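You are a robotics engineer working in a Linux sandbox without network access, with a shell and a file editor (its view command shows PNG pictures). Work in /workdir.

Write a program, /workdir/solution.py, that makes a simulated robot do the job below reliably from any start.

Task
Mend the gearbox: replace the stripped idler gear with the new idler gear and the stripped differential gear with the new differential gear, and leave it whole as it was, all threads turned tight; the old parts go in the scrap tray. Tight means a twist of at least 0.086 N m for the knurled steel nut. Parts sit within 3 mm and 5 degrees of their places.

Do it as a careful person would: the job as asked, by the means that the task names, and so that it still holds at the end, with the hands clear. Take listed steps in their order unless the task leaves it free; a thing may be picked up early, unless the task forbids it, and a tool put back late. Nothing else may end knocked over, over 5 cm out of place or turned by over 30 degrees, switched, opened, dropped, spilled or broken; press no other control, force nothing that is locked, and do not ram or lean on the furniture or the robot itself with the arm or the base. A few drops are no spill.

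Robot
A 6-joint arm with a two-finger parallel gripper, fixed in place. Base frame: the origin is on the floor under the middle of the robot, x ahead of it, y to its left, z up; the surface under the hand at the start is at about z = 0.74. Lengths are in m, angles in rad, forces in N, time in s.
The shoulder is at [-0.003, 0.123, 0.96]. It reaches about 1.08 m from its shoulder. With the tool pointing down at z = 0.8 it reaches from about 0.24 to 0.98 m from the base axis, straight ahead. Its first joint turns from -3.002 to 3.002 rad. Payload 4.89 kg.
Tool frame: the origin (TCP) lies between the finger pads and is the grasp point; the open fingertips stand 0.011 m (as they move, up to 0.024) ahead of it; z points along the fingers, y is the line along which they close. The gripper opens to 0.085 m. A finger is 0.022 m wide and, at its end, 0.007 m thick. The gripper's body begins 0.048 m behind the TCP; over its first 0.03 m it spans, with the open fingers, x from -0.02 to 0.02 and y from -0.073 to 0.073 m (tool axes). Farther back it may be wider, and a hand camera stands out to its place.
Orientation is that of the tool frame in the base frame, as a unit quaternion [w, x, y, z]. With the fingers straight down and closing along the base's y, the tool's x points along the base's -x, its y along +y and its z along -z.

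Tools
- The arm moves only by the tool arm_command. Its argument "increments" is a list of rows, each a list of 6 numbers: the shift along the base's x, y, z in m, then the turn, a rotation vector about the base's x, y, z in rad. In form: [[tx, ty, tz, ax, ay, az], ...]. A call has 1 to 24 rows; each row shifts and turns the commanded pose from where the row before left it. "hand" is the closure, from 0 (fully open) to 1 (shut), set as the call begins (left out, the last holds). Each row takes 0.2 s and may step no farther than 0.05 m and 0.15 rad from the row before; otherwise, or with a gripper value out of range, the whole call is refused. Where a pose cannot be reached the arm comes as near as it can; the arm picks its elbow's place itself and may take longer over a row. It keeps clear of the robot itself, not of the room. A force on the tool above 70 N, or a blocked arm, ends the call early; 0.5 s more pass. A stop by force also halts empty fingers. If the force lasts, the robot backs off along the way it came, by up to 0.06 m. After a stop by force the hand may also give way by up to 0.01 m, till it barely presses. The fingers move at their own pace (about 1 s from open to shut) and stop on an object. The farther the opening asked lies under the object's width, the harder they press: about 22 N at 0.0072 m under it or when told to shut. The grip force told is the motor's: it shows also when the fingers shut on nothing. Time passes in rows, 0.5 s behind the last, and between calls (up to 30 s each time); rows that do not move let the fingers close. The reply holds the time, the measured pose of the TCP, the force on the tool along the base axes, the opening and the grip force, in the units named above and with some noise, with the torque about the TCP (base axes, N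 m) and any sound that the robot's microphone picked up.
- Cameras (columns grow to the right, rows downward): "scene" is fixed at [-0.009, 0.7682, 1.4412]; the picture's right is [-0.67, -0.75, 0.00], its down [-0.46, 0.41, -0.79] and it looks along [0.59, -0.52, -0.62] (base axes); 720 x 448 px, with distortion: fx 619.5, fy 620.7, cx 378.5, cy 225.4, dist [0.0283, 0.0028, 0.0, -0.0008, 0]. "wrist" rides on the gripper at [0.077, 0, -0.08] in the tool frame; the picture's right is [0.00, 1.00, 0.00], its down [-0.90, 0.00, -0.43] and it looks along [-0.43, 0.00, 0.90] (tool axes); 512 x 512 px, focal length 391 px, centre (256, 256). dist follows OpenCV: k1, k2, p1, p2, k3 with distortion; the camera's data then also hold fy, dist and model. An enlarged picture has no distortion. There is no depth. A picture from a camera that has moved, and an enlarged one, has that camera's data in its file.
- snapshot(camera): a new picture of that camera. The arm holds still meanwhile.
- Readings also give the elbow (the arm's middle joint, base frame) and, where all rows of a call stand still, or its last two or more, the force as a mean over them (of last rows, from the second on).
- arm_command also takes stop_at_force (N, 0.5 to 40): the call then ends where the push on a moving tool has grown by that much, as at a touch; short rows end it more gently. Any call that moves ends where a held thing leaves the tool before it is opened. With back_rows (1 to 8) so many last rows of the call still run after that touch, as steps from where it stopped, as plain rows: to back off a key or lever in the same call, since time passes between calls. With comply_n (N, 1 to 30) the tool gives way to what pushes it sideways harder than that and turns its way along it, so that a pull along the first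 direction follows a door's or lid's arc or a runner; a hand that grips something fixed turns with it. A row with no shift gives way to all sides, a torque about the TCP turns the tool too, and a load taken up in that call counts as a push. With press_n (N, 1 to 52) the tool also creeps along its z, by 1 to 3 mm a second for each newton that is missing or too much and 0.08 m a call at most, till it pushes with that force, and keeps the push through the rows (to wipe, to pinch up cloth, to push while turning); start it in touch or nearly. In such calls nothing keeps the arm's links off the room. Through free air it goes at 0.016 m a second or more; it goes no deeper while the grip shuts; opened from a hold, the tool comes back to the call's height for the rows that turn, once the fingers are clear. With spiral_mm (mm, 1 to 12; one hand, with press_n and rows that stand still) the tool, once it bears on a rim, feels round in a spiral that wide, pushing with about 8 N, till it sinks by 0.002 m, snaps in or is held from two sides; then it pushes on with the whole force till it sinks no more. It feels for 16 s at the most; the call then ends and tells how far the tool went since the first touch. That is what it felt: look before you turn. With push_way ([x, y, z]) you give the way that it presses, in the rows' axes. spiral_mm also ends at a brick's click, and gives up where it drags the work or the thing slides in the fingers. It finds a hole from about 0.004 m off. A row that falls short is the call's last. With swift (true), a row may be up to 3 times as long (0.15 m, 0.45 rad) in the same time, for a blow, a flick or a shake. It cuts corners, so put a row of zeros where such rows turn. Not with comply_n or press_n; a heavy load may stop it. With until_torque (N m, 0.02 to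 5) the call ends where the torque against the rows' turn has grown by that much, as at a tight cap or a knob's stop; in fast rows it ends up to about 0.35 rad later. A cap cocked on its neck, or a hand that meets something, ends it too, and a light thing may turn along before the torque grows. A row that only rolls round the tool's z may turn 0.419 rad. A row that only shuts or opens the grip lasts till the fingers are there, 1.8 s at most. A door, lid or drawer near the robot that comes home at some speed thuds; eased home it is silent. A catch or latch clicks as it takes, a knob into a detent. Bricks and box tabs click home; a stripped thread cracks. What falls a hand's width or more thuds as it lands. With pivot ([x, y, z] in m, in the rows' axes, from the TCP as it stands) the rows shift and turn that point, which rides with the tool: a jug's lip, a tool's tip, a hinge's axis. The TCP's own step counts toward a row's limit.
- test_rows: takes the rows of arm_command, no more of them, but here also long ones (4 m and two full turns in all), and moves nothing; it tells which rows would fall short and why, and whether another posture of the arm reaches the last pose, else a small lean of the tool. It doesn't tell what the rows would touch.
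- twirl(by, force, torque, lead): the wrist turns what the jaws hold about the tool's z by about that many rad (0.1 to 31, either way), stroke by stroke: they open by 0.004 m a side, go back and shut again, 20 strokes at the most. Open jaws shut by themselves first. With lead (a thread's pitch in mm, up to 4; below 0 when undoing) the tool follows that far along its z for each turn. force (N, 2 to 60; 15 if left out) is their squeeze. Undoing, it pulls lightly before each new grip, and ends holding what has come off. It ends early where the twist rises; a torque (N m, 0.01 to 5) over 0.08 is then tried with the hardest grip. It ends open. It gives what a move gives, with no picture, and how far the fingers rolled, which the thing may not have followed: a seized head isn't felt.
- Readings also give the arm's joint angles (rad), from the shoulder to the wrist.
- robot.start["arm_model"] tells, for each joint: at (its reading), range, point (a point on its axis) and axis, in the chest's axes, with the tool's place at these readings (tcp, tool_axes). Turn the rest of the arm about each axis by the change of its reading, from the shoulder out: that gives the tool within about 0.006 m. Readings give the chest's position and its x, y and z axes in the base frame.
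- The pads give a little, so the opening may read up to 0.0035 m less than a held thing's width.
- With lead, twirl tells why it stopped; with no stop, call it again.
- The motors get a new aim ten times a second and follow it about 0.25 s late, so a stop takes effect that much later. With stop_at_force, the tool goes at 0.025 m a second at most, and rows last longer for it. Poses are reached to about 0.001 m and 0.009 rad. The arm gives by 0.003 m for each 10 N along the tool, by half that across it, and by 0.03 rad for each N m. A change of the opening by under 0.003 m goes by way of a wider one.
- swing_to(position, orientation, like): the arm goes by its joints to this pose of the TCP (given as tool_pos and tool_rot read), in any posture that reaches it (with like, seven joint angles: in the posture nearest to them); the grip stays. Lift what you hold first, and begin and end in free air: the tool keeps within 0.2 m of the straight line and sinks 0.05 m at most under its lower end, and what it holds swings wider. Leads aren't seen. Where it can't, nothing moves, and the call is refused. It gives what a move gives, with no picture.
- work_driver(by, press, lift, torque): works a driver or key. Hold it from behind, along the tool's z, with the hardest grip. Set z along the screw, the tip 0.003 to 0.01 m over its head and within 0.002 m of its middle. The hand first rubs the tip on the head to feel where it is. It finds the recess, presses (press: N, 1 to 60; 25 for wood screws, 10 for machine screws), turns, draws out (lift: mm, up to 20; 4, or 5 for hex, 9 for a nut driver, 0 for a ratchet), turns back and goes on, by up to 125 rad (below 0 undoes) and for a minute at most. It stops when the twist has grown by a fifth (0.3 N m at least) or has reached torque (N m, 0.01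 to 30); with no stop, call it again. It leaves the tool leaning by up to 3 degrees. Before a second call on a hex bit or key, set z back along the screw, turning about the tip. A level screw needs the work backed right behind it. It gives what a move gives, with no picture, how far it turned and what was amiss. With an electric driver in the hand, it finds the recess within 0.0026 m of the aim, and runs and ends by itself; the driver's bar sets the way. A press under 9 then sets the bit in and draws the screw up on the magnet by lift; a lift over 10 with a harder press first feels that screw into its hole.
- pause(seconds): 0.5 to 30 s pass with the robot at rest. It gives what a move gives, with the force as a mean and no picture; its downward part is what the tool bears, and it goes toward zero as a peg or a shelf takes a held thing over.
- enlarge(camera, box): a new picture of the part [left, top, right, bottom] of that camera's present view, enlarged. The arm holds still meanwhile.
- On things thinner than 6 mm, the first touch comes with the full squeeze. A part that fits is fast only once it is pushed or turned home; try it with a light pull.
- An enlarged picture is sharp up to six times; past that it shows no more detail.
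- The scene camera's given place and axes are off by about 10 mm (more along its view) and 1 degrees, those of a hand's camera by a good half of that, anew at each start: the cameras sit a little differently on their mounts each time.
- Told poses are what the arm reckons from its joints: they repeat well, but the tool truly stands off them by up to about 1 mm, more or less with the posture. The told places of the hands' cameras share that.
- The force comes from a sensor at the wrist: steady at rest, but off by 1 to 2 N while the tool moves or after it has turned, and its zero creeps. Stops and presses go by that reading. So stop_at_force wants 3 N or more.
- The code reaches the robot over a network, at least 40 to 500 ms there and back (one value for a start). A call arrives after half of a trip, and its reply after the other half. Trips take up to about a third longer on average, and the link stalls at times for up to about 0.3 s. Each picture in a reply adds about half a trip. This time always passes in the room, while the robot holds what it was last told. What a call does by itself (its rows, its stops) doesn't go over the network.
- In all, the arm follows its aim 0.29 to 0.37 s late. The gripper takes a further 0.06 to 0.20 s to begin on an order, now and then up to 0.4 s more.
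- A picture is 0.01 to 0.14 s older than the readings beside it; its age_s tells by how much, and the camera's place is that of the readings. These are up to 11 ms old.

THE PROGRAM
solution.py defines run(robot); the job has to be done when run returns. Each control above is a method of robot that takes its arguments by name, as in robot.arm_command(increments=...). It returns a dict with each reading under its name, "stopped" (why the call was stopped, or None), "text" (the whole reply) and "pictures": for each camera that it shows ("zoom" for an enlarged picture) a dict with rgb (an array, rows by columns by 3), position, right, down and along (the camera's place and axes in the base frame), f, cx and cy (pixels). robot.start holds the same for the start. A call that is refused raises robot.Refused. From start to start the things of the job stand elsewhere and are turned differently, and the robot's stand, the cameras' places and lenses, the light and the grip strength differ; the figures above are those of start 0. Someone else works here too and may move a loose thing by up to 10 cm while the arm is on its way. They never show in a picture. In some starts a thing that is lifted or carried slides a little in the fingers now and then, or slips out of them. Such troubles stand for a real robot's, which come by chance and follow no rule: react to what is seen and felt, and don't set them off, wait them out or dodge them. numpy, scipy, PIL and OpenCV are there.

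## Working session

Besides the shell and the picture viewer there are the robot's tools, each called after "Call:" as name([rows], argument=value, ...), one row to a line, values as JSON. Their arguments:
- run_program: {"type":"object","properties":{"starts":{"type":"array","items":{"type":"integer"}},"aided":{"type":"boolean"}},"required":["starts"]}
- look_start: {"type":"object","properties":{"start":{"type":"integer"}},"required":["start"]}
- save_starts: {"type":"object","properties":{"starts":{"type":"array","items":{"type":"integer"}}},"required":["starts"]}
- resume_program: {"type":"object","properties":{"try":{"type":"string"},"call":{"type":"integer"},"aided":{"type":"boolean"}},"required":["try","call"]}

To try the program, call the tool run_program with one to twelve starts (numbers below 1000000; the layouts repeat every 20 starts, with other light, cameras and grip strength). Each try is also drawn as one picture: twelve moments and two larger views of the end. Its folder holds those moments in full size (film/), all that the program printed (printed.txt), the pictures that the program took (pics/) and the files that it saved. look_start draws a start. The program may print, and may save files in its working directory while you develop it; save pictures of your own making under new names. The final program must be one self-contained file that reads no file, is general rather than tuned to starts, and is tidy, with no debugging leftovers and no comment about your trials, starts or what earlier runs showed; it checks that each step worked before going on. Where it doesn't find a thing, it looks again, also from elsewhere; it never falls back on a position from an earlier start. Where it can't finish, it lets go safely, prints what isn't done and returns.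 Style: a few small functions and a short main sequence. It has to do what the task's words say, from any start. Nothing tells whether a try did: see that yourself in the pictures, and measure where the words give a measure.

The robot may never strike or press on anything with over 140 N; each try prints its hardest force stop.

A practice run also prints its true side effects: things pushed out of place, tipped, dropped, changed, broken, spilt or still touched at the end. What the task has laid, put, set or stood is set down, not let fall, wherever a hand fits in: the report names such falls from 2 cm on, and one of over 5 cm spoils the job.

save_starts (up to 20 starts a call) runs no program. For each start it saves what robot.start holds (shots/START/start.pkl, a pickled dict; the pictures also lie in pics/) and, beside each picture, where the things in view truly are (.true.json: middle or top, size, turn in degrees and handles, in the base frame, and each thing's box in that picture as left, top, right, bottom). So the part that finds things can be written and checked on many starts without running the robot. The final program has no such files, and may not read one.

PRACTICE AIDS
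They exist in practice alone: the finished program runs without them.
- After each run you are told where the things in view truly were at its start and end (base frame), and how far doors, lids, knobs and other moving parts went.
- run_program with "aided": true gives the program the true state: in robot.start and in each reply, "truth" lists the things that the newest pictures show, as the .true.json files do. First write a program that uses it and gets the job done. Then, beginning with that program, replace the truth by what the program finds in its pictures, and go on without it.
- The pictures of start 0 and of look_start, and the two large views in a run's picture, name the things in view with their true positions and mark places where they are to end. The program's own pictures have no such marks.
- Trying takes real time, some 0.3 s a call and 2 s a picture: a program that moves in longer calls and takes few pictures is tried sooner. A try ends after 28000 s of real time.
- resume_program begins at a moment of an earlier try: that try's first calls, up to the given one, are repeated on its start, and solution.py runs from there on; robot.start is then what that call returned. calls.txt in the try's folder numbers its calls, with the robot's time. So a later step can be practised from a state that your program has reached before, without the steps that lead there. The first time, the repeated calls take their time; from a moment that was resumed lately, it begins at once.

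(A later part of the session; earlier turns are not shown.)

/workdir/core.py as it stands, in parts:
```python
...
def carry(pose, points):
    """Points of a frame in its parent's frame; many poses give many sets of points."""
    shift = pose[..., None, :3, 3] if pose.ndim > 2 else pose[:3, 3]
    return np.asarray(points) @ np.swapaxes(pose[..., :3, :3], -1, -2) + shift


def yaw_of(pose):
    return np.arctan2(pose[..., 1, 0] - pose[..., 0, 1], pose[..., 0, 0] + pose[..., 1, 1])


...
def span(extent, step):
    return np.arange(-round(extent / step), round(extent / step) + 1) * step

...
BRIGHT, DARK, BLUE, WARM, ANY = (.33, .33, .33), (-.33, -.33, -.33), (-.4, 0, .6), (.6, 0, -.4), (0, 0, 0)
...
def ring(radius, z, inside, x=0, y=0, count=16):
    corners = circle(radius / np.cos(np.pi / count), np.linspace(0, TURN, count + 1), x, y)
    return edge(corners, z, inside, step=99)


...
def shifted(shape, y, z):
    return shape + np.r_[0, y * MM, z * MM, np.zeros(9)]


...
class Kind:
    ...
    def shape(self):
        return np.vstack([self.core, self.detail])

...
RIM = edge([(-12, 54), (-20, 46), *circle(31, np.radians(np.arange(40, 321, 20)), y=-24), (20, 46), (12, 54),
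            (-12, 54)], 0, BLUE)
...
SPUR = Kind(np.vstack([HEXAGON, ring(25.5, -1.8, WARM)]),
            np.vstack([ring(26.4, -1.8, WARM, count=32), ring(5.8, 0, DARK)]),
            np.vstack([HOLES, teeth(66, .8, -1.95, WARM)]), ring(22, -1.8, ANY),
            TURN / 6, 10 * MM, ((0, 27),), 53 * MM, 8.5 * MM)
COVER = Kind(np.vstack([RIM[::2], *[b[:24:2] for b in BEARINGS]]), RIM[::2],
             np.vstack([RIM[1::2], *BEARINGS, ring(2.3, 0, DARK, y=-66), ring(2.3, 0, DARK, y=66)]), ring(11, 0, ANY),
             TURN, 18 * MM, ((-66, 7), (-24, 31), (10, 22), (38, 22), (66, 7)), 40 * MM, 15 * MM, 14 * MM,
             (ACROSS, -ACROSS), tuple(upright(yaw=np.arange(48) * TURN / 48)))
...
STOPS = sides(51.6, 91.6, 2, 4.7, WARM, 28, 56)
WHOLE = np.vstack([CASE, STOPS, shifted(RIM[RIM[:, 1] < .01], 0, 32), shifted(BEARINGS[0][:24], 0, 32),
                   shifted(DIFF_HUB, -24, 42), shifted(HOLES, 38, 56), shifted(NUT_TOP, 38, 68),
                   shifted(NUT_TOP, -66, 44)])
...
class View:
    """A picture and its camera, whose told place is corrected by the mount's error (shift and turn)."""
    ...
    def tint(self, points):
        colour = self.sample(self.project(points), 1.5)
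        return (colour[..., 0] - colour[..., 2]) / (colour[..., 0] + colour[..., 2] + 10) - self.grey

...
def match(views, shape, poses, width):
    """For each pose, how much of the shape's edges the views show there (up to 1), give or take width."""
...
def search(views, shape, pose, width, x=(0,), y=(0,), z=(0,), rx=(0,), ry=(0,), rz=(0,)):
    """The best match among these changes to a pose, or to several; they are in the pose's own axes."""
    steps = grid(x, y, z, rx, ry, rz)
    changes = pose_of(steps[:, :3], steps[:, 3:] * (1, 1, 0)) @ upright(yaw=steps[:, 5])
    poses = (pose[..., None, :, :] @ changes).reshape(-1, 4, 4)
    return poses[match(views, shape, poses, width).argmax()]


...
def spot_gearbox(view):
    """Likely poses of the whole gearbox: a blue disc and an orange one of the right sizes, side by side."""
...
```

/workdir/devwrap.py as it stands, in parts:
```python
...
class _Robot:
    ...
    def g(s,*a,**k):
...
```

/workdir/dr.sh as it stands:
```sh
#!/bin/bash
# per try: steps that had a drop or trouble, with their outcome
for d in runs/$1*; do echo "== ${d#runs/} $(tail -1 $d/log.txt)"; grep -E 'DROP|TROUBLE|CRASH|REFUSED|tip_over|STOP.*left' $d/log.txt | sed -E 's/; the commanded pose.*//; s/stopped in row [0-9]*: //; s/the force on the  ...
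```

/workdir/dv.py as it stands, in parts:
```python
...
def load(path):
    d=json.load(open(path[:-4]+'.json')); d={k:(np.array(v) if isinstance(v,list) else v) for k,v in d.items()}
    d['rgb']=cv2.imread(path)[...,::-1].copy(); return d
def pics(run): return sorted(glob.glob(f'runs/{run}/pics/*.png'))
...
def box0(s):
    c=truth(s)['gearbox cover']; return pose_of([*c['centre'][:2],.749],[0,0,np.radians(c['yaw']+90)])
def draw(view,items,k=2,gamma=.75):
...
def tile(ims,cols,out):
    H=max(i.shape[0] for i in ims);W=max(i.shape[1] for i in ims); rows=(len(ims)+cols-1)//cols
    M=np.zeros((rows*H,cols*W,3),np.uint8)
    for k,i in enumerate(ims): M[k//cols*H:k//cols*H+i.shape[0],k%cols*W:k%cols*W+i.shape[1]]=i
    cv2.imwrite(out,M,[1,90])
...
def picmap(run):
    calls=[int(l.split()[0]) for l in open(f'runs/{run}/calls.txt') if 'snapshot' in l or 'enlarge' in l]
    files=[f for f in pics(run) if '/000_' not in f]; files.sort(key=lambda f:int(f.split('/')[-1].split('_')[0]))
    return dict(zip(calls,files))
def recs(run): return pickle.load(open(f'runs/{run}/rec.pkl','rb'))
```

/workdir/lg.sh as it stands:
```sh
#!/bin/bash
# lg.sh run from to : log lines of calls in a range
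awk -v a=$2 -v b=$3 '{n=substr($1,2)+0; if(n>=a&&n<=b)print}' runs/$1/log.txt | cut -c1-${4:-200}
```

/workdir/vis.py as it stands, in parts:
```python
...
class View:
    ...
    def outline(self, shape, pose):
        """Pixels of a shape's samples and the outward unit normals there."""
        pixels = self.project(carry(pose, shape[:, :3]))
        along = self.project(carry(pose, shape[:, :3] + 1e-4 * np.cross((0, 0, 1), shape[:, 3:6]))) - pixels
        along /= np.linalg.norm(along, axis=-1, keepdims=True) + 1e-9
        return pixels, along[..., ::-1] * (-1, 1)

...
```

Call:
run_program(starts=[20,21,22,23,24,25,26,27,28,29,30,31])

```text
start 20: the program ran to its end; ended at 1476 s after 730 calls; force stops 0; side effects: none; picture: runs/020_start20/film.png
truly, at the start (base frame, m): idler gear middle [0.468, 0.348, 0.756], turned -77.0 degrees; differential gear middle [0.347, 0.22, 0.754], turned -14.0 degrees; gearbox cover middle [0.544, 0.319, 0.772], turned -90.0 degrees; spur gear middle [0.544, 0.357, 0.8], turned -90.0 degrees; knurled steel nut middle [0.544, 0.385, 0.787], turned -90.0 degrees; knurled steel nut middle [0.544, 0.253, 0.787], turned -90.0 degrees; knurled steel nut middle [0.544, 0.357, 0.811], turned -90.0 degrees; stripped differential gear middle [0.544, 0.295, 0.777], turned -90.0 degrees; scrap top [0.604, 0.531, 0.753], turned -90.0 degrees; gearbox case middle [0.544, 0.321, 0.782], turned -90.0 degrees; gearbox board middle [0.569, 0.316, 0.747], turned -90.0 degrees; scrap tray middle [0.604, 0.531, 0.76], turned -90.0 degrees
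truly, at the end (base frame, m): differential gear middle [0.546, 0.294, 0.777], turned -19.0 degrees; gearbox cover middle [0.546, 0.318, 0.772], turned -90.0 degrees; spur gear middle [0.545, 0.356, 0.8], turned -88.0 degrees; knurled steel nut middle [0.545, 0.384, 0.787], turned 104.0 degrees; knurled steel nut middle [0.545, 0.252, 0.787], turned 87.0 degrees; knurled steel nut middle [0.545, 0.356, 0.811], turned 107.0 degrees; stripped idler gear middle [0.604, 0.56, 0.76], turned -85.0 degrees; stripped differential gear middle [0.603, 0.51, 0.767], turned -87.0 degrees; scrap top [0.605, 0.531, 0.753], turned -90.0 degrees; gearbox case middle [0.545, 0.32, 0.782], turned -90.0 degrees; gearbox board middle [0.57, 0.316, 0.747], turned -90.0 degrees; scrap tray middle [0.605, 0.531, 0.76], turned -90.0 degrees; gearbox leaflet middle [0.844, 0.314, 0.873], turned -81.0 degrees
The gearbox is mended.

start 21: the program ran to its end; ended at 1282 s after 719 calls; force stops 0; side effects: none; picture: runs/020_start21/film.png
truly, at the start (base frame, m): idler gear middle [0.393, 0.277, 0.747], turned -156.0 degrees; differential gear middle [0.387, 0.136, 0.754], turned -177.0 degrees; gearbox cover middle [0.544, 0.269, 0.772], turned -90.0 degrees; spur gear middle [0.544, 0.307, 0.8], turned -90.0 degrees; knurled steel nut middle [0.544, 0.335, 0.787], turned -90.0 degrees; knurled steel nut middle [0.544, 0.203, 0.787], turned -90.0 degrees; knurled steel nut middle [0.544, 0.307, 0.811], turned -90.0 degrees; stripped differential gear middle [0.544, 0.245, 0.777], turned -90.0 degrees; scrap top [0.604, 0.481, 0.753], turned -90.0 degrees
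truly, at the end (base frame, m): differential gear middle [0.545, 0.247, 0.777], turned 176.0 degrees; gearbox cover middle [0.545, 0.271, 0.772], turned -90.0 degrees; spur gear middle [0.545, 0.309, 0.8], turned -87.0 degrees; knurled steel nut middle [0.545, 0.337, 0.787], turned 120.0 degrees; knurled steel nut middle [0.545, 0.205, 0.787], turned 102.0 degrees; knurled steel nut middle [0.545, 0.309, 0.811], turned 114.0 degrees; stripped idler gear middle [0.603, 0.512, 0.76], turned -85.0 degrees; stripped differential gear middle [0.603, 0.461, 0.767], turned -88.0 degrees; scrap top [0.604, 0.482, 0.753], turned -90.0 degrees; gearbox case middle [0.545, 0.273, 0.782], turned -90.0 degrees; gearbox board middle [0.569, 0.267, 0.747], turned -90.0 degrees; scrap tray middle [0.604, 0.482, 0.76], turned -90.0 degrees; gearbox leaflet middle [0.804, 0.323, 0.873], turned -88.0 degrees
The gearbox is mended.

start 22: the program ran to its end; ended at 1460 s after 746 calls; force stops 0; side effects: none; picture: runs/020_start22/film.png
truly, at the start (base frame, m): idler gear middle [0.477, 0.253, 0.756], turned -30.0 degrees; differential gear middle [0.554, 0.048, 0.759], turned 65.0 degrees; gearbox cover middle [0.544, 0.369, 0.772], turned -90.0 degrees; spur gear middle [0.544, 0.407, 0.8], turned -90.0 degrees; knurled steel nut middle [0.544, 0.435, 0.787], turned -90.0 degrees; knurled steel nut middle [0.544, 0.303, 0.787], turned -90.0 degrees; knurled steel nut middle [0.544, 0.407, 0.811], turned -90.0 degrees; stripped differential gear middle [0.544, 0.345, 0.777], turned -90.0 degrees; scrap top [0.604, 0.581, 0.753], turned -90.0 degrees; gearbox case middle [0.544, 0.371, 0.782], turned -90.0 degrees; gearbox board middle [0.569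, 0.366, 0.747], turned -90.0 degrees
truly, at the end (base frame, m): differential gear middle [0.544, 0.345, 0.777], turned 68.0 degrees; gearbox cover middle [0.544, 0.369, 0.772], turned -90.0 degrees; spur gear middle [0.544, 0.407, 0.8], turned -88.0 degrees; knurled steel nut middle [0.544, 0.435, 0.787], turned 124.0 degrees; knurled steel nut middle [0.544, 0.303, 0.787], turned 56.0 degrees; knurled steel nut middle [0.544, 0.407, 0.811], turned 105.0 degrees; stripped idler gear middle [0.602, 0.611, 0.76], turned -86.0 degrees; stripped differential gear middle [0.602, 0.56, 0.767], turned -87.0 degrees; scrap top [0.604, 0.581, 0.753], turned -90.0 degrees; gearbox case middle [0.544, 0.371, 0.782], turned -90.0 degrees; gearbox board middle [0.569, 0.366, 0.747], turned -90.0 degrees; scrap tray middle [0.604, 0.581, 0.76], turned -90.0 degrees; gearbox leaflet middle [0.829, 0.473, 0.873], turned -89.0 degrees
The gearbox is mended.

start 23: the program ran to its end; ended at 17 s after 10 calls; force stops 0; side effects: none; picture: runs/020_start23/film.png
truly, at the start (base frame, m): idler gear middle [0.298, -0.688, 0.756], turned 63.0 degrees; differential gear middle [0.054, -0.535, 0.76], turned -97.0 degrees; gearbox cover middle [0.369, -0.594, 0.772], turned 180.0 degrees; spur gear middle [0.407, -0.594, 0.8], turned -180.0 degrees; knurled steel nut middle [0.435, -0.594, 0.787], turned 180.0 degrees; knurled steel nut middle [0.303, -0.594, 0.787], turned 180.0 degrees; knurled steel nut middle [0.407, -0.594, 0.811], turned 180.0 degrees; stripped differential gear middle [0.345, -0.594, 0.777], turned -180.0 degrees; scrap top [0.581, -0.654, 0.753], turned -180.0 degrees
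truly, at the end (base frame, m): idler gear middle [0.298, -0.688, 0.756], turned 63.0 degrees; differential gear middle [0.054, -0.535, 0.76], turned -97.0 degrees; gearbox cover middle [0.369, -0.594, 0.772], turned 180.0 degrees; spur gear middle [0.407, -0.594, 0.8], turned -180.0 degrees; knurled steel nut middle [0.435, -0.594, 0.787], turned 180.0 degrees; knurled steel nut middle [0.303, -0.594, 0.787], turned 180.0 degrees; knurled steel nut middle [0.407, -0.594, 0.811], turned 180.0 degrees; stripped differential gear middle [0.345, -0.594, 0.777], turned -180.0 degrees; scrap top [0.581, -0.654, 0.753], turned -180.0 degrees
Stopped, because the arm does not reach that far. Not done: locate the new idler gear; locate the new differential gear; set aside the spur gear's nut; set aside the spur gear; set aside the cover's nut; set aside the cover's nut; set aside the cover; scrap the stripped idler gear; scrap the stripped differential gear; fit the new idler gear; fit the new differential gear; fit the cover; fit the cover's nut; fit the cover's nut; fit the spur gear; fit the spur gear's nut.

start 24: the program ran to its end; ended at 2301 s after 1079 calls; force stops 0; side effects: none; picture: runs/020_start24/film.png
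truly, at the start (base frame, m): idler gear middle [0.351, 0.544, 0.756], turned 90.0 degrees; differential gear middle [0.274, 0.501, 0.763], turned -36.0 degrees; gearbox cover middle [0.159, 0.681, 0.772], turned -45.0 degrees; spur gear middle [0.132, 0.708, 0.8], turned -45.0 degrees; knurled steel nut middle [0.112, 0.728, 0.787], turned -45.0 degrees; knurled steel nut middle [0.206, 0.634, 0.787], turned -45.0 degrees; knurled steel nut middle [0.132, 0.708, 0.811], turned -45.0 degrees; stripped differential gear middle [0.176, 0.664, 0.777], turned -45.0 degrees; scrap top [0.052, 0.873, 0.753], turned -45.0 degrees
truly, at the end (base frame, m): differential gear middle [0.175, 0.662, 0.777], turned -30.0 degrees; gearbox cover middle [0.159, 0.679, 0.772], turned -45.0 degrees; spur gear middle [0.132, 0.706, 0.8], turned -43.0 degrees; knurled steel nut middle [0.112, 0.725, 0.787], turned 166.0 degrees; knurled steel nut middle [0.205, 0.632, 0.787], turned 137.0 degrees; knurled steel nut middle [0.132, 0.706, 0.811], turned -60.0 degrees; stripped idler gear middle [0.027, 0.891, 0.76], turned -41.0 degrees; stripped differential gear middle [0.063, 0.856, 0.767], turned -42.0 degrees; scrap top [0.051, 0.872, 0.753], turned -45.0 degrees; gearbox case middle [0.157, 0.68, 0.782], turned -45.0 degrees; gearbox board middle [0.179, 0.695, 0.747], turned -45.0 degrees; scrap tray middle [0.051, 0.872, 0.76], turned -45.0 degrees; gearbox leaflet middle [0.284, 0.967, 0.873], turned -47.0 degrees
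The gearbox is mended.

start 25: the program ran to its end; ended at 1366 s after 714 calls; force stops 0; side effects: none; picture: runs/020_start25/film.png
truly, at the start (base frame, m): idler gear middle [0.467, -0.543, 0.747], turned 70.0 degrees; differential gear middle [0.445, -0.418, 0.763], turned -78.0 degrees; gearbox cover middle [0.681, -0.301, 0.772], turned -135.0 degrees; spur gear middle [0.708, -0.274, 0.8], turned -135.0 degrees; knurled steel nut middle [0.728, -0.254, 0.787], turned -135.0 degrees; knurled steel nut middle [0.634, -0.347, 0.787], turned -135.0 degrees; knurled steel nut middle [0.708, -0.274, 0.811], turned -135.0 degrees; stripped differential gear middle [0.664, -0.318, 0.777], turned -135.0 degrees; scrap top [0.873, -0.193, 0.753], turned -135.0 degrees
truly, at the end (base frame, m): differential gear middle [0.664, -0.319, 0.777], turned -77.0 degrees; gearbox cover middle [0.682, -0.301, 0.772], turned -135.0 degrees; spur gear middle [0.708, -0.274, 0.8], turned -133.0 degrees; knurled steel nut middle [0.728, -0.255, 0.787], turned 53.0 degrees; knurled steel nut middle [0.635, -0.348, 0.787], turned 49.0 degrees; knurled steel nut middle [0.708, -0.274, 0.811], turned 79.0 degrees; stripped idler gear middle [0.892, -0.172, 0.76], turned -130.0 degrees; stripped differential gear middle [0.857, -0.207, 0.767], turned -133.0 degrees; scrap top [0.873, -0.194, 0.753], turned -135.0 degrees; gearbox case middle [0.683, -0.3, 0.782], turned -135.0 degrees; gearbox board middle [0.696, -0.321, 0.747], turned -135.0 degrees; scrap tray middle [0.873, -0.194, 0.76], turned -135.0 degrees; gearbox leaflet middle [0.871, -0.527, 0.873], turned -146.0 degrees
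The gearbox is mended.

start 26: the program ran to its end; ended at 2232 s after 1446 calls; force stops 0; side effects: none; picture: runs/020_start26/film.png
truly, at the start (base frame, m): idler gear middle [0.674, 0.164, 0.756], turned -95.0 degrees; differential gear middle [0.397, 0.08, 0.754], turned 53.0 degrees; gearbox cover middle [0.594, 0.169, 0.772], turned -90.0 degrees; spur gear middle [0.594, 0.207, 0.8], turned -90.0 degrees; knurled steel nut middle [0.594, 0.235, 0.787], turned -90.0 degrees; knurled steel nut middle [0.594, 0.103, 0.787], turned -90.0 degrees; knurled steel nut middle [0.594, 0.207, 0.811], turned -90.0 degrees; stripped differential gear middle [0.594, 0.145, 0.777], turned -90.0 degrees; scrap top [0.654, 0.381, 0.753], turned -90.0 degrees; gearbox case middle [0.594, 0.171, 0.782], turned -90.0 degrees; gearbox board middle [0.619, 0.166, 0.747], turned -90.0 degrees
truly, at the end (base frame, m): idler gear middle [0.593, 0.184, 0.77], turned 0.0 degrees; differential gear middle [0.594, 0.146, 0.777], turned 54.0 degrees; gearbox cover middle [0.6, 0.167, 0.788], turned -82.0 degrees; spur gear middle [0.624, -0.012, 0.754], turned -90.0 degrees; knurled steel nut middle [0.554, -0.001, 0.755], turned 164.0 degrees; knurled steel nut middle [0.544, 0.03, 0.755], turned 139.0 degrees; knurled steel nut middle [0.595, 0.029, 0.755], turned 90.0 degrees; stripped idler gear middle [0.652, 0.41, 0.76], turned -85.0 degrees; stripped differential gear middle [0.652, 0.36, 0.767], turned -87.0 degrees; scrap top [0.654, 0.381, 0.753], turned -90.0 degrees; gearbox case middle [0.594, 0.171, 0.782], turned -90.0 degrees; gearbox board middle [0.619, 0.166, 0.747], turned -90.0 degrees; scrap tray middle [0.654, 0.381,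 0.76], turned -90.0 degrees; gearbox leaflet middle [0.913, 0.22, 0.873], turned -103.0 degrees
Stopped, because the cover was not found. Not done: fit the cover; fit the cover's nut; fit the cover's nut; fit the spur gear; fit the spur gear's nut.

start 27: the program ran to its end; ended at 1354 s after 708 calls; force stops 0; side effects: none; picture: runs/020_start27/film.png
truly, at the start (base frame, m): idler gear middle [0.147, -0.669, 0.756], turned 89.0 degrees; differential gear middle [0.048, -0.558, 0.763], turned 135.0 degrees; gearbox cover middle [0.319, -0.594, 0.772], turned 180.0 degrees; spur gear middle [0.357, -0.594, 0.8], turned -180.0 degrees; knurled steel nut middle [0.385, -0.594, 0.787], turned 180.0 degrees; knurled steel nut middle [0.253, -0.594, 0.787], turned 180.0 degrees; knurled steel nut middle [0.357, -0.594, 0.811], turned 180.0 degrees; stripped differential gear middle [0.295, -0.594, 0.777], turned -180.0 degrees; scrap top [0.531, -0.654, 0.753], turned -180.0 degrees; gearbox case middle [0.321, -0.594, 0.782], turned 180.0 degrees; gearbox board middle [0.316, -0.619, 0.747], turned -180.0 degrees
truly, at the end (base frame, m): differential gear middle [0.296, -0.593, 0.777], turned 137.0 degrees; gearbox cover middle [0.32, -0.593, 0.772], turned -180.0 degrees; spur gear middle [0.358, -0.593, 0.8], turned -178.0 degrees; knurled steel nut middle [0.386, -0.593, 0.787], turned 22.0 degrees; knurled steel nut middle [0.254, -0.593, 0.787], turned 8.0 degrees; knurled steel nut middle [0.358, -0.593, 0.811], turned -12.0 degrees; stripped idler gear middle [0.561, -0.651, 0.76], turned -176.0 degrees; stripped differential gear middle [0.51, -0.651, 0.767], turned -178.0 degrees; scrap top [0.531, -0.653, 0.753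], turned 180.0 degrees; gearbox case middle [0.322, -0.593, 0.782], turned 180.0 degrees; gearbox board middle [0.316, -0.618, 0.747], turned 180.0 degrees; scrap tray middle [0.531, -0.653, 0.76], turned 180.0 degrees; gearbox leaflet middle [0.343, -0.88, 0.873], turned 178.0 degrees
The gearbox is mended.

start 28: the program ran to its end; ended at 1344 s after 714 calls; force stops 0; side effects: none; picture: runs/020_start28/film.png
truly, at the start (base frame, m): idler gear middle [0.333, -0.545, 0.752], turned -169.0 degrees; differential gear middle [0.026, -0.649, 0.763], turned 75.0 degrees; gearbox cover middle [0.319, -0.644, 0.772], turned 180.0 degrees; spur gear middle [0.357, -0.644, 0.8], turned -180.0 degrees; knurled steel nut middle [0.385, -0.644, 0.787], turned 180.0 degrees; knurled steel nut middle [0.253, -0.644, 0.787], turned 180.0 degrees; knurled steel nut middle [0.357, -0.644, 0.811], turned 180.0 degrees; stripped differential gear middle [0.295, -0.644, 0.777], turned -180.0 degrees; scrap top [0.531, -0.704, 0.753], turned -180.0 degrees; gearbox case middle [0.321, -0.644, 0.782], turned 180.0 degrees; gearbox board middle [0.316, -0.669, 0.747], turned -180.0 degrees
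truly, at the end (base frame, m): differential gear middle [0.294, -0.645, 0.777], turned 80.0 degrees; gearbox cover middle [0.318, -0.645, 0.772], turned -180.0 degrees; spur gear middle [0.356, -0.644, 0.8], turned -178.0 degrees; knurled steel nut middle [0.384, -0.644, 0.787], turned 35.0 degrees; knurled steel nut middle [0.252, -0.645, 0.787], turned 5.0 degrees; knurled steel nut middle [0.356, -0.644, 0.811], turned 30.0 degrees; stripped idler gear middle [0.559, -0.702, 0.76], turned -175.0 degrees; stripped differential gear middle [0.51, -0.702, 0.767], turned -177.0 degrees; scrap top [0.531, -0.704, 0.753], turned -180.0 degrees; gearbox case middle [0.32, -0.644, 0.782], turned -180.0 degrees; gearbox board middle [0.316, -0.669, 0.747], turned -180.0 degrees; scrap tray middle [0.531, -0.704, 0.76], turned -180.0 degrees; gearbox leaflet middle [0.344, -0.935, 0.873], turned 172.0 degrees
The gearbox is mended.

start 29: the program ran to its end; ended at 1401 s after 716 calls; force stops 0; side effects: none; picture: runs/020_start29/film.png
truly, at the start (base frame, m): idler gear middle [0.629, 0.32, 0.756], turned 101.0 degrees; differential gear middle [0.414, 0.397, 0.754], turned 168.0 degrees; gearbox cover middle [0.544, 0.319, 0.772], turned -90.0 degrees; spur gear middle [0.544, 0.357, 0.8], turned -90.0 degrees; knurled steel nut middle [0.544, 0.385, 0.787], turned -90.0 degrees; knurled steel nut middle [0.544, 0.253, 0.787], turned -90.0 degrees; knurled steel nut middle [0.544, 0.357, 0.811], turned -90.0 degrees; stripped differential gear middle [0.544, 0.295, 0.777], turned -90.0 degrees; scrap top [0.604, 0.531, 0.753], turned -90.0 degrees
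truly, at the end (base frame, m): differential gear middle [0.545, 0.295, 0.777], turned 162.0 degrees; gearbox cover middle [0.545, 0.32, 0.772], turned -90.0 degrees; spur gear middle [0.545, 0.358, 0.8], turned -88.0 degrees; knurled steel nut middle [0.546, 0.386, 0.787], turned 117.0 degrees; knurled steel nut middle [0.545, 0.254, 0.787], turned 88.0 degrees; knurled steel nut middle [0.545, 0.358, 0.811], turned -104.0 degrees; stripped idler gear middle [0.602, 0.561, 0.76], turned -85.0 degrees; stripped differential gear middle [0.603, 0.511, 0.767], turned -87.0 degrees; scrap top [0.605, 0.532, 0.753], turned -90.0 degrees; gearbox case middle [0.545, 0.322, 0.782], turned -90.0 degrees; gearbox board middle [0.57, 0.317, 0.747], turned -90.0 degrees; scrap tray middle [0.605, 0.532, 0.76], turned -90.0 degrees; gearbox leaflet middle [0.834, 0.419, 0.873], turned -94.0 degrees
The gearbox is mended.

start 30: the program ran to its end; ended at 1552 s after 745 calls; force stops 0; side effects: none; picture: runs/020_start30/film.png
truly, at the start (base frame, m): idler gear middle [0.382, 0.628, 0.756], turned -165.0 degrees; differential gear middle [0.281, 0.485, 0.76], turned 48.0 degrees; gearbox cover middle [0.23, 0.681, 0.772], turned -45.0 degrees; spur gear middle [0.203, 0.708, 0.8], turned -45.0 degrees; knurled steel nut middle [0.183, 0.728, 0.787], turned -45.0 degrees; knurled steel nut middle [0.276, 0.634, 0.787], turned -45.0 degrees; knurled steel nut middle [0.203, 0.708, 0.811], turned -45.0 degrees; stripped differential gear middle [0.247, 0.664, 0.777], turned -45.0 degrees; scrap top [0.122, 0.873, 0.753], turned -45.0 degrees; gearbox case middle [0.228, 0.682, 0.782], turned -45.0 degrees; gearbox board middle [0.25, 0.696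, 0.747], turned -45.0 degrees; scrap tray middle [0.122, 0.873, 0.76], turned -45.0 degrees
truly, at the end (base frame, m): differential gear middle [0.246, 0.663, 0.777], turned 49.0 degrees; gearbox cover middle [0.229, 0.68, 0.772], turned -45.0 degrees; spur gear middle [0.203, 0.706, 0.8], turned -43.0 degrees; knurled steel nut middle [0.183, 0.727, 0.787], turned 142.0 degrees; knurled steel nut middle [0.276, 0.633, 0.787], turned 127.0 degrees; knurled steel nut middle [0.203, 0.707, 0.811], turned 155.0 degrees; stripped idler gear middle [0.101, 0.892, 0.76], turned -40.0 degrees; stripped differential gear middle [0.135, 0.856, 0.767], turned -42.0 degrees; scrap top [0.122, 0.873, 0.753], turned -45.0 degrees; gearbox case middle [0.228, 0.681, 0.782], turned -45.0 degrees; gearbox board middle [0.249, 0.696, 0.747], turned -45.0 degrees; scrap tray middle [0.122, 0.873, 0.76], turned -45.0 degrees; gearbox leaflet middle [0.395, 0.919, 0.873], turned -37.0 degrees
The gearbox is mended.

start 31: the program ran to its end; ended at 1472 s after 835 calls; force stops 0; side effects: none; picture: runs/020_start31/film.png
truly, at the start (base frame, m): idler gear middle [0.221, -0.741, 0.756], turned -23.0 degrees; differential gear middle [-0.05, -0.594, 0.763], turned -176.0 degrees; gearbox cover middle [0.219, -0.644, 0.772], turned 180.0 degrees; spur gear middle [0.257, -0.644, 0.8], turned -180.0 degrees; knurled steel nut middle [0.285, -0.644, 0.787], turned 180.0 degrees; knurled steel nut middle [0.153, -0.644, 0.787], turned 180.0 degrees; knurled steel nut middle [0.257, -0.644, 0.811], turned 180.0 degrees; stripped differential gear middle [0.195, -0.644, 0.777], turned -180.0 degrees; scrap top [0.431, -0.704, 0.753], turned -180.0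 degrees; gearbox case middle [0.221, -0.644, 0.782], turned 180.0 degrees; gearbox board middle [0.216, -0.669, 0.747], turned -180.0 degrees; scrap tray middle [0.431, -0.704, 0.76], turned -180.0 degrees
truly, at the end (base frame, m): differential gear middle [0.197, -0.645, 0.777], turned 180.0 degrees; gearbox cover middle [0.221, -0.645, 0.772], turned 180.0 degrees; spur gear middle [0.259, -0.645, 0.8], turned -178.0 degrees; knurled steel nut middle [0.287, -0.645, 0.787], turned 16.0 degrees; knurled steel nut middle [0.155, -0.644, 0.787], turned 17.0 degrees; knurled steel nut middle [0.259, -0.645, 0.811], turned 20.0 degrees; stripped idler gear middle [0.463, -0.701, 0.76], turned -132.0 degrees; stripped differential gear middle [0.411, -0.703, 0.767], turned -178.0 degrees; scrap top [0.432, -0.705, 0.753], turned 180.0 degrees; gearbox case middle [0.223, -0.645, 0.782], turned 180.0 degrees; gearbox board middle [0.217, -0.669, 0.747], turned 180.0 degrees; scrap tray middle [0.432, -0.705, 0.76], turned 180.0 degrees
The gearbox is mended.
```

```bash
cd /workdir; ./dr.sh 020 170; cat runs/020_start23/log.txt | cut -c1-330
```

```text
== 020_start20 [730 1476] END 0 unreachable tests cpu 32
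== 020_start21 [719 1282] END 0 unreachable tests cpu 30
== 020_start22 [746 1460] END 0 unreachable tests cpu 57
[557 1018] TROUBLE the cover's nut is not in the hand
== 020_start23 [10 17] END 0 unreachable tests cpu 1
== 020_start24 [1079 2301] END 3 unreachable tests cpu 432
[73 155]   . 10 {} (215.9 623.7 850.1 y166.6 l0.5) F [0.2, -0.2, 0.7] Tz 0.01 gap 0.0 34.4 STOP the held thing left the tool
[73 155] TROUBLE the hand was stopped: the held thing left the tool
[104 232] TROUBLE the spur gear's nut is not in the hand
[181 442] TROUBLE the hand was stopped: force
[410 884] TROUBLE the spur gear's nut was not found
[424 920] TROUBLE the hand was stopped: force
[998 2094] > tip_over
== 020_start25 [714 1366] END 0 unreachable tests cpu 30
== 020_start26 [1446 2232] END 0 unreachable tests cpu 594
[235 441]   . 7 {} (594.4 235.6 853.2 y135.2 l0.3) F [0.0, -0.6, 0.1] Tz 0.0 gap 0.0 20.2 STOP the held thing left the tool
[235 441] TROUBLE the hand was stopped: the held thing left the tool
[343 604]   . 10 {'stop_at_force': 6} (594.2 146.0 820.1 y87.2 l0.6) F [0.1, -0.1, -0.5] Tz -0.01 gap 0.0 19.3 STOP the held thing left the tool
[343 604] TROUBLE the stripped differential gear is not in the hand
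[465 770]   . 5 {} (593.5 183.1 851.9 y90.4 l0.3) F [0.2, 0.0, -0.2] Tz -0.01 gap 0.0 19.5 STOP the held thing left the tool
[465 770] TROUBLE the hand was stopped: the held thing left the tool
[712 1131] TROUBLE the cover was not found
   (x3 more)
== 020_start27 [708 1354] END 0 unreachable tests cpu 29
== 020_start28 [714 1344] END 0 unreachable tests cpu 29
== 020_start29 [716 1401] END 0 unreachable tests cpu 33
== 020_start30 [745 1552] END 0 unreachable tests cpu 59
[452 858] TROUBLE the cover's nut is not in the hand
== 020_start31 [835 1472] END 38 unreachable tests cpu 41
[319 570]   . 7 {} (346.3 -672.8 844.1 y-2.5 l0.2) F [0.1, -0.1, -0.8] Tz 0.0 gap 0.0 19.4 STOP the held thing left the tool
[319 570] TROUBLE the hand was stopped: the held thing left the tool
[2 1]   . 2 {'hand': 0.0} (-37.9 -528.8 1092.0 y-0.1 l0.1) F [-0.1, -0.3, -0.3] Tz 0.01 gap 0.0853 0.0  
[3 3]   . 6 {} (146.0 -509.4 1091.7 y20.1 l0.4) F [0.3, 0.2, 0.0] Tz 0.01 gap 0.0853 0.1  
[4 5]   . 6 {} (312.2 -428.5 1091.8 y40.1 l0.2) F [0.5, -0.4, 0.1] Tz 0.01 gap 0.0853 0.0  
[6 7]   . 2 {'hand': 0.0} (311.9 -428.6 1091.8 y40.1 l0.1) F [0.4, -0.1, 0.4] Tz 0.01 gap 0.0853 0.0  
[7 9]   . 6 {} (145.7 -509.7 1091.8 y19.9 l0.3) F [0.6, -0.4, 0.2] Tz 0.01 gap 0.0853 0.1  
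[8 11]   . 6 {} (-38.0 -529.0 1092.2 y0.1 l0.3) F [0.3, 0.1, -0.3] Tz 0.01 gap 0.0853 0.0  
[9 12]   . 6 {} (-39.3 -528.2 1092.1 y-0.3 l0.3) F [0.4, 0.4, -0.6] Tz 0.01 gap 0.0853 0.0  
[10 17]   . 24 {} (-36.8 -528.4 1092.0 y0.1 l0.5) F [-0.2, 0.2, 0.0] Tz 0.0 gap 0.0853 0.0  
[10 17] END 0 unreachable tests cpu 1
```

```bash
cd /workdir && ls runs/020_start23/pics; cat > t32.py <<'E'
from dv import *
ims=[]
for f in pics('020_start23'):
    if 'scene' in f:
        v=View(load(f)); G=spot_gearbox(v); print(f,[(g[:3,3].round(3),np.degrees(yaw_of(g)).round()) for g in G]); ims.append(draw(v,[(WHOLE,box0(3),(0,255,0))][:0],k=1,gamma=1))
        P=box0(3); shape=np.vstack([shifted(RIM[RIM[:, 1] < .01], 0, 32), shifted(SPUR.outline[:32], 38, 56), STOPS[::2]])
        b=search([v],shape,P,.003,span(.03,.002),span(.03,.002)); print('best',match([v],shape,b[None],.003),(inv(P)@b)[:3,3],'navy',np.median(v.tint(carry(b,shifted(ring(20,0,ANY),-24,32)[:,:3]))),'orange',np.median(v.tint(carry(b,shifted(SPUR.face,38,56)[:,:3]))))
M=picmap('020_start26'); R=[r for r in recs('020_start26') if r[1]=='cover' and r[2][0]>465][:1]
ims+=[draw(View(load(M[p]),R[0][3]),[(COVER.shape,R[0][5],(0,255,0))],k=1) for p in R[0][2]]
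ims=[cv2.resize(i,None,fx=448/i.shape[0],fy=448/i.shape[0],interpolation=cv2.INTER_AREA) for i in ims]
tile(ims,3,'v/a.jpg')
E
python3 t32.py; ./lg.sh 020_start26 455 520 190 | grep -v '   T '
```

```text
000_scene.json
000_scene.png
000_wrist.json
000_wrist.png
001_scene.json
001_scene.png
006_scene.json
006_scene.png
runs/020_start23/pics/000_scene.png []
best [0.1226] [-0.008  0.016  0.   ] navy 0.45980257 orange 0.53604496
runs/020_start23/pics/001_scene.png []
best [0.1267] [-0.008  0.016  0.   ] navy 0.45909172 orange 0.5382236
runs/020_start23/pics/006_scene.png []
best [0.1277] [-0.008  0.016  0.   ] navy 0.45245415 orange 0.5300076
[456 755]   . 8 {'hand': 0.39} (693.4 83.0 814.2 y89.4 l0.1) F [-0.5, -0.8, 0.0] Tz 0.0 gap 0.0515 0.0  
[457 757]   . 5 {'stop_at_force': 6} (694.5 82.8 798.9 y89.8 l0.3) F [0.2, 0.1, 0.3] Tz 0.0 gap 0.0515 0.0  
[458 758]   . 2 {'stop_at_force': 6} (694.5 82.5 794.2 y89.8 l0.1) F [0.5, 0.5, 0.0] Tz 0.0 gap 0.0515 0.0  
[459 760]   . 9 {'stop_at_force': 4} (694.2 82.6 775.8 y89.8 l0.1) F [-0.7, 0.0, -0.1] Tz 0.0 gap 0.0515 0.1  
[460 762]   . 1 {'hand': 1.0} (694.2 82.6 775.8 y89.8 l0.3) F [-0.3, -0.3, -0.4] Tz -0.01 gap 0.04 23.5  
[461 764]   . 6 {'stop_at_force': 6} (694.3 82.5 784.0 y89.8 l0.1) F [-0.1, 0.1, -0.6] Tz -0.02 gap 0.04 23.4  
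[461 764] > insert
[462 765]   . 2 {} (694.1 82.5 811.4 y89.8 l0.1) F [0.2, -0.2, -0.6] Tz -0.01 gap 0.04 23.4  
[463 767]   . 3 {} (689.2 87.7 850.2 y89.8 l0.1) F [0.2, 0.3, -0.6] Tz -0.02 gap 0.04 23.2  
[464 768]   . 3 {} (664.2 112.0 851.3 y90.4 l0.2) F [-0.1, -0.3, -0.4] Tz -0.01 gap 0.04 23.7  
[465 770]   . 5 {} (593.5 183.1 851.9 y90.4 l0.3) F [0.2, 0.0, -0.2] Tz -0.01 gap 0.0 19.5 STOP stopped in row 5: the held thing left the tool; the commanded pose is now the measured one sto
[465 770] TROUBLE the hand was stopped: stopped in row 5: the held thing left the tool; the commanded pose is now the measured one
[465 770] > recover
[466 772]   . 1 {'hand': 0.93} (593.5 183.1 851.9 y90.4 l0.3) F [0.1, -0.1, -0.1] Tz -0.02 gap 0.006 0.1  
[467 773]   . 3 {'stop_at_force': 10} (593.4 183.4 859.6 y90.4 l0.3) F [0.0, 0.5, 0.1] Tz -0.01 gap 0.006 0.0  
[467 773] > find_case
[468 777]   . 13 {'hand': 0.0} (593.7 170.5 884.3 y0.1 l0.2) F [1.3, 2.8, -1.4] Tz -0.03 gap 0.0845 0.0  
[469 777]  CASE 469 0.37 (593.8 169.5 749.6 y0.1 l0.0)
[469 777] > find cover
[471 779]   . 6 {'hand': 0.0} (592.7 170.0 934.5 y40.2 l0.2) F [0.7, 1.6, -0.8] Tz -0.02 gap 0.0845 0.0  
[474 782]   . 12 {'hand': 0.0} (592.7 170.1 934.3 y-40.0 l0.1) F [2.1, 4.6, -1.8] Tz -0.04 gap 0.0845 0.0  
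[475 782]  FIT COVER cover [472, 475] 0.71 (603.8 165.9 796.9 y10.2 l23.7) moved (10.2 -3.4 -12.7 y9.8 l23.7)  4.6s
[477 788]   . 7 {'hand': 0.0} (592.8 170.3 909.0 y0.2 l0.1) F [1.7, 3.2, -1.0] Tz -0.01 gap 0.0845 0.1  
[480 792]   . 7 {'hand': 0.0} (600.0 170.5 912.6 y-40.1 l0.0) F [1.8, 4.6, -1.4] Tz -0.05 gap 0.0845 0.0  
[483 795]   . 12 {'hand': 0.0} (600.0 170.7 911.8 y40.3 l0.1) F [0.8, 1.8, -0.8] Tz -0.01 gap 0.0845 0.2  
[484 795]  FIT COVER cover [481, 484] 0.72 (603.3 165.9 797.6 y10.4 l24.1) moved (3.0 -4.2 10.0 y10.4 l24.1)  4.4s
[486 800]   . 2 {'hand': 0.0} (612.5 170.3 892.0 y40.2 l0.1) F [0.5, 2.1, 0.0] Tz -0.01 gap 0.0845 0.1  
[489 804]   . 12 {'hand': 0.0} (613.4 171.1 892.0 y-40.1 l0.0) F [2.2, 4.6, -1.9] Tz -0.03 gap 0.0845 0.0  
[490 804]  FIT COVER cover [487, 490] 0.37 (603.3 167.7 797.8 y8.0 l22.6) moved (-10.6 -2.4 30.2 y8.0 l22.6)  3.5s
[492 808]   . 3 {'hand': 0.0} (589.9 174.5 931.9 y-40.0 l0.1) F [2.4, 5.0, -1.6] Tz -0.04 gap 0.0845 0.0  
[495 812]   . 12 {'hand': 0.0} (590.0 174.5 931.9 y40.2 l0.1) F [0.8, 1.8, -0.7] Tz -0.02 gap 0.0845 0.2  
[496 812]  FIT COVER cover [493, 496] 0.71 (603.6 165.8 797.3 y10.1 l24.0) moved (12.8 -8.2 -10.3 y10.1 l24.0)  3.7s
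[498 818]   . 12 {'hand': 0.0} (600.4 170.3 912.4 y-40.1 l0.1) F [1.4, 5.1, -1.3] Tz -0.02 gap 0.0845 0.0  
[501 822]   . 12 {'hand': 0.0} (600.4 170.4 912.6 y-120.1 l0.1) F [2.8, 7.0, -2.4] Tz -0.04 gap 0.0845 0.1  
[502 822]  FIT COVER cover [499, 502] 0.71 (603.8 165.9 796.8 y10.3 l24.0) moved (3.5 -4.3 9.2 y10.3 l24.0)  3.6s
[504 829]   . 16 {'hand': 0.0} (600.4 170.6 912.7 y3.9 l0.1) F [0.8, 3.0, -0.7] Tz -0.02 gap 0.0845 0.0  
[505 833]   . 16 {'hand': 0.0} (600.0 170.5 912.8 y120.3 l0.0) F [-0.7, 0.1, 0.9] Tz 0.01 gap 0.0845 0.0  
[508 836]   . 12 {'hand': 0.0} (599.9 170.4 912.7 y40.4 l0.2) F [0.6, 2.0, -0.4] Tz -0.01 gap 0.0845 0.2  
[509 836]  FIT COVER cover [506, 509] 0.38 (602.7 166.0 795.6 y7.9 l15.9) moved (2.4 -4.2 8.0 y7.9 l15.9)  3.8s
[511 842]   . 7 {'hand': 0.0} (532.8 218.9 999.7 y0.2 l0.3) F [1.2, 3.6, -1.0] Tz -0.02 gap 0.0845 0.1  
[514 845]   . 7 {'hand': 0.0} (614.0 166.6 892.6 y-40.0 l0.3) F [2.1, 5.1, -1.5] Tz -0.02 gap 0.0845 0.1  
[517 848]   . 12 {'hand': 0.0} (613.8 166.7 892.8 y40.1 l0.2) F [0.6, 1.8, 0.1] Tz -0.01 gap 0.0845 0.1  
[518 848]  FIT COVER cover [515, 518] 0.72 (603.8 165.9 796.9 y10.2 l23.8) moved (-10.1 -0.9 29.3 y10.2 l23.8)  3.4s
[520 853]   . 2 {'hand': 0.0} (599.8 170.7 912.5 y40.0 l0.2) F [1.0, 2.0, -0.7] Tz -0.01 gap 0.0845 0.1  
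```

View /workdir/v/a.jpg

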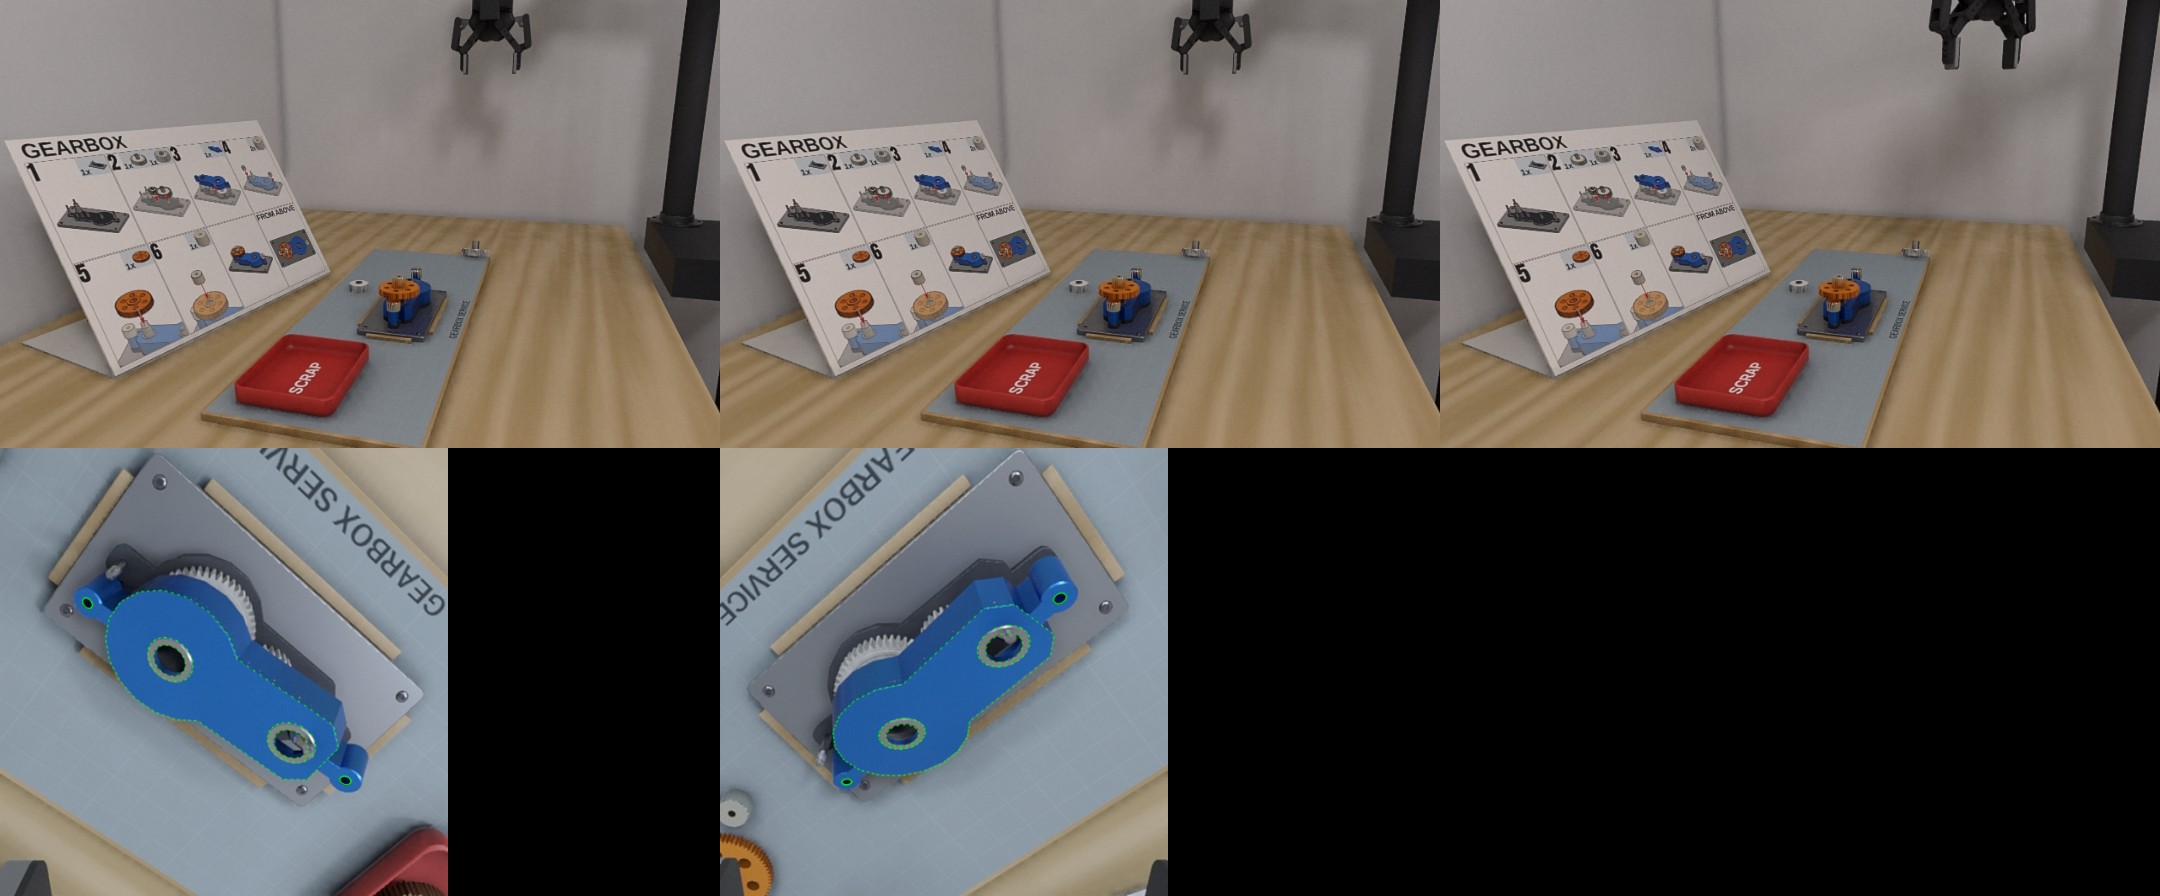

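Call:
save_starts(starts=[1000,1001,1002,1003,1004,1005,1006,1007,1008,1009,1010,1011,1012,1013,1014,1015,1016,1017,1018,1019])

```text
shots/1000: start.pkl, pics/000_scene.true.json, pics/000_wrist.true.json
shots/1001: start.pkl, pics/000_scene.true.json, pics/000_wrist.true.json
shots/1002: start.pkl, pics/000_scene.true.json, pics/000_wrist.true.json
shots/1003: start.pkl, pics/000_scene.true.json, pics/000_wrist.true.json
shots/1004: start.pkl, pics/000_scene.true.json, pics/000_wrist.true.json
shots/1005: start.pkl, pics/000_scene.true.json, pics/000_wrist.true.json
shots/1006: start.pkl, pics/000_scene.true.json, pics/000_wrist.true.json
shots/1007: start.pkl, pics/000_scene.true.json, pics/000_wrist.true.json
shots/1008: start.pkl, pics/000_scene.true.json, pics/000_wrist.true.json
shots/1009: start.pkl, pics/000_scene.true.json, pics/000_wrist.true.json
shots/1010: start.pkl, pics/000_scene.true.json, pics/000_wrist.true.json
shots/1011: start.pkl, pics/000_scene.true.json, pics/000_wrist.true.json
shots/1012: start.pkl, pics/000_scene.true.json, pics/000_wrist.true.json
shots/1013: start.pkl, pics/000_scene.true.json, pics/000_wrist.true.json
shots/1014: start.pkl, pics/000_scene.true.json, pics/000_wrist.true.json
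shots/1015: start.pkl, pics/000_scene.true.json, pics/000_wrist.true.json
shots/1016: start.pkl, pics/000_scene.true.json, pics/000_wrist.true.json
shots/1017: start.pkl, pics/000_scene.true.json, pics/000_wrist.true.json
shots/1018: start.pkl, pics/000_scene.true.json, pics/000_wrist.true.json
shots/1019: start.pkl, pics/000_scene.true.json, pics/000_wrist.true.json
```

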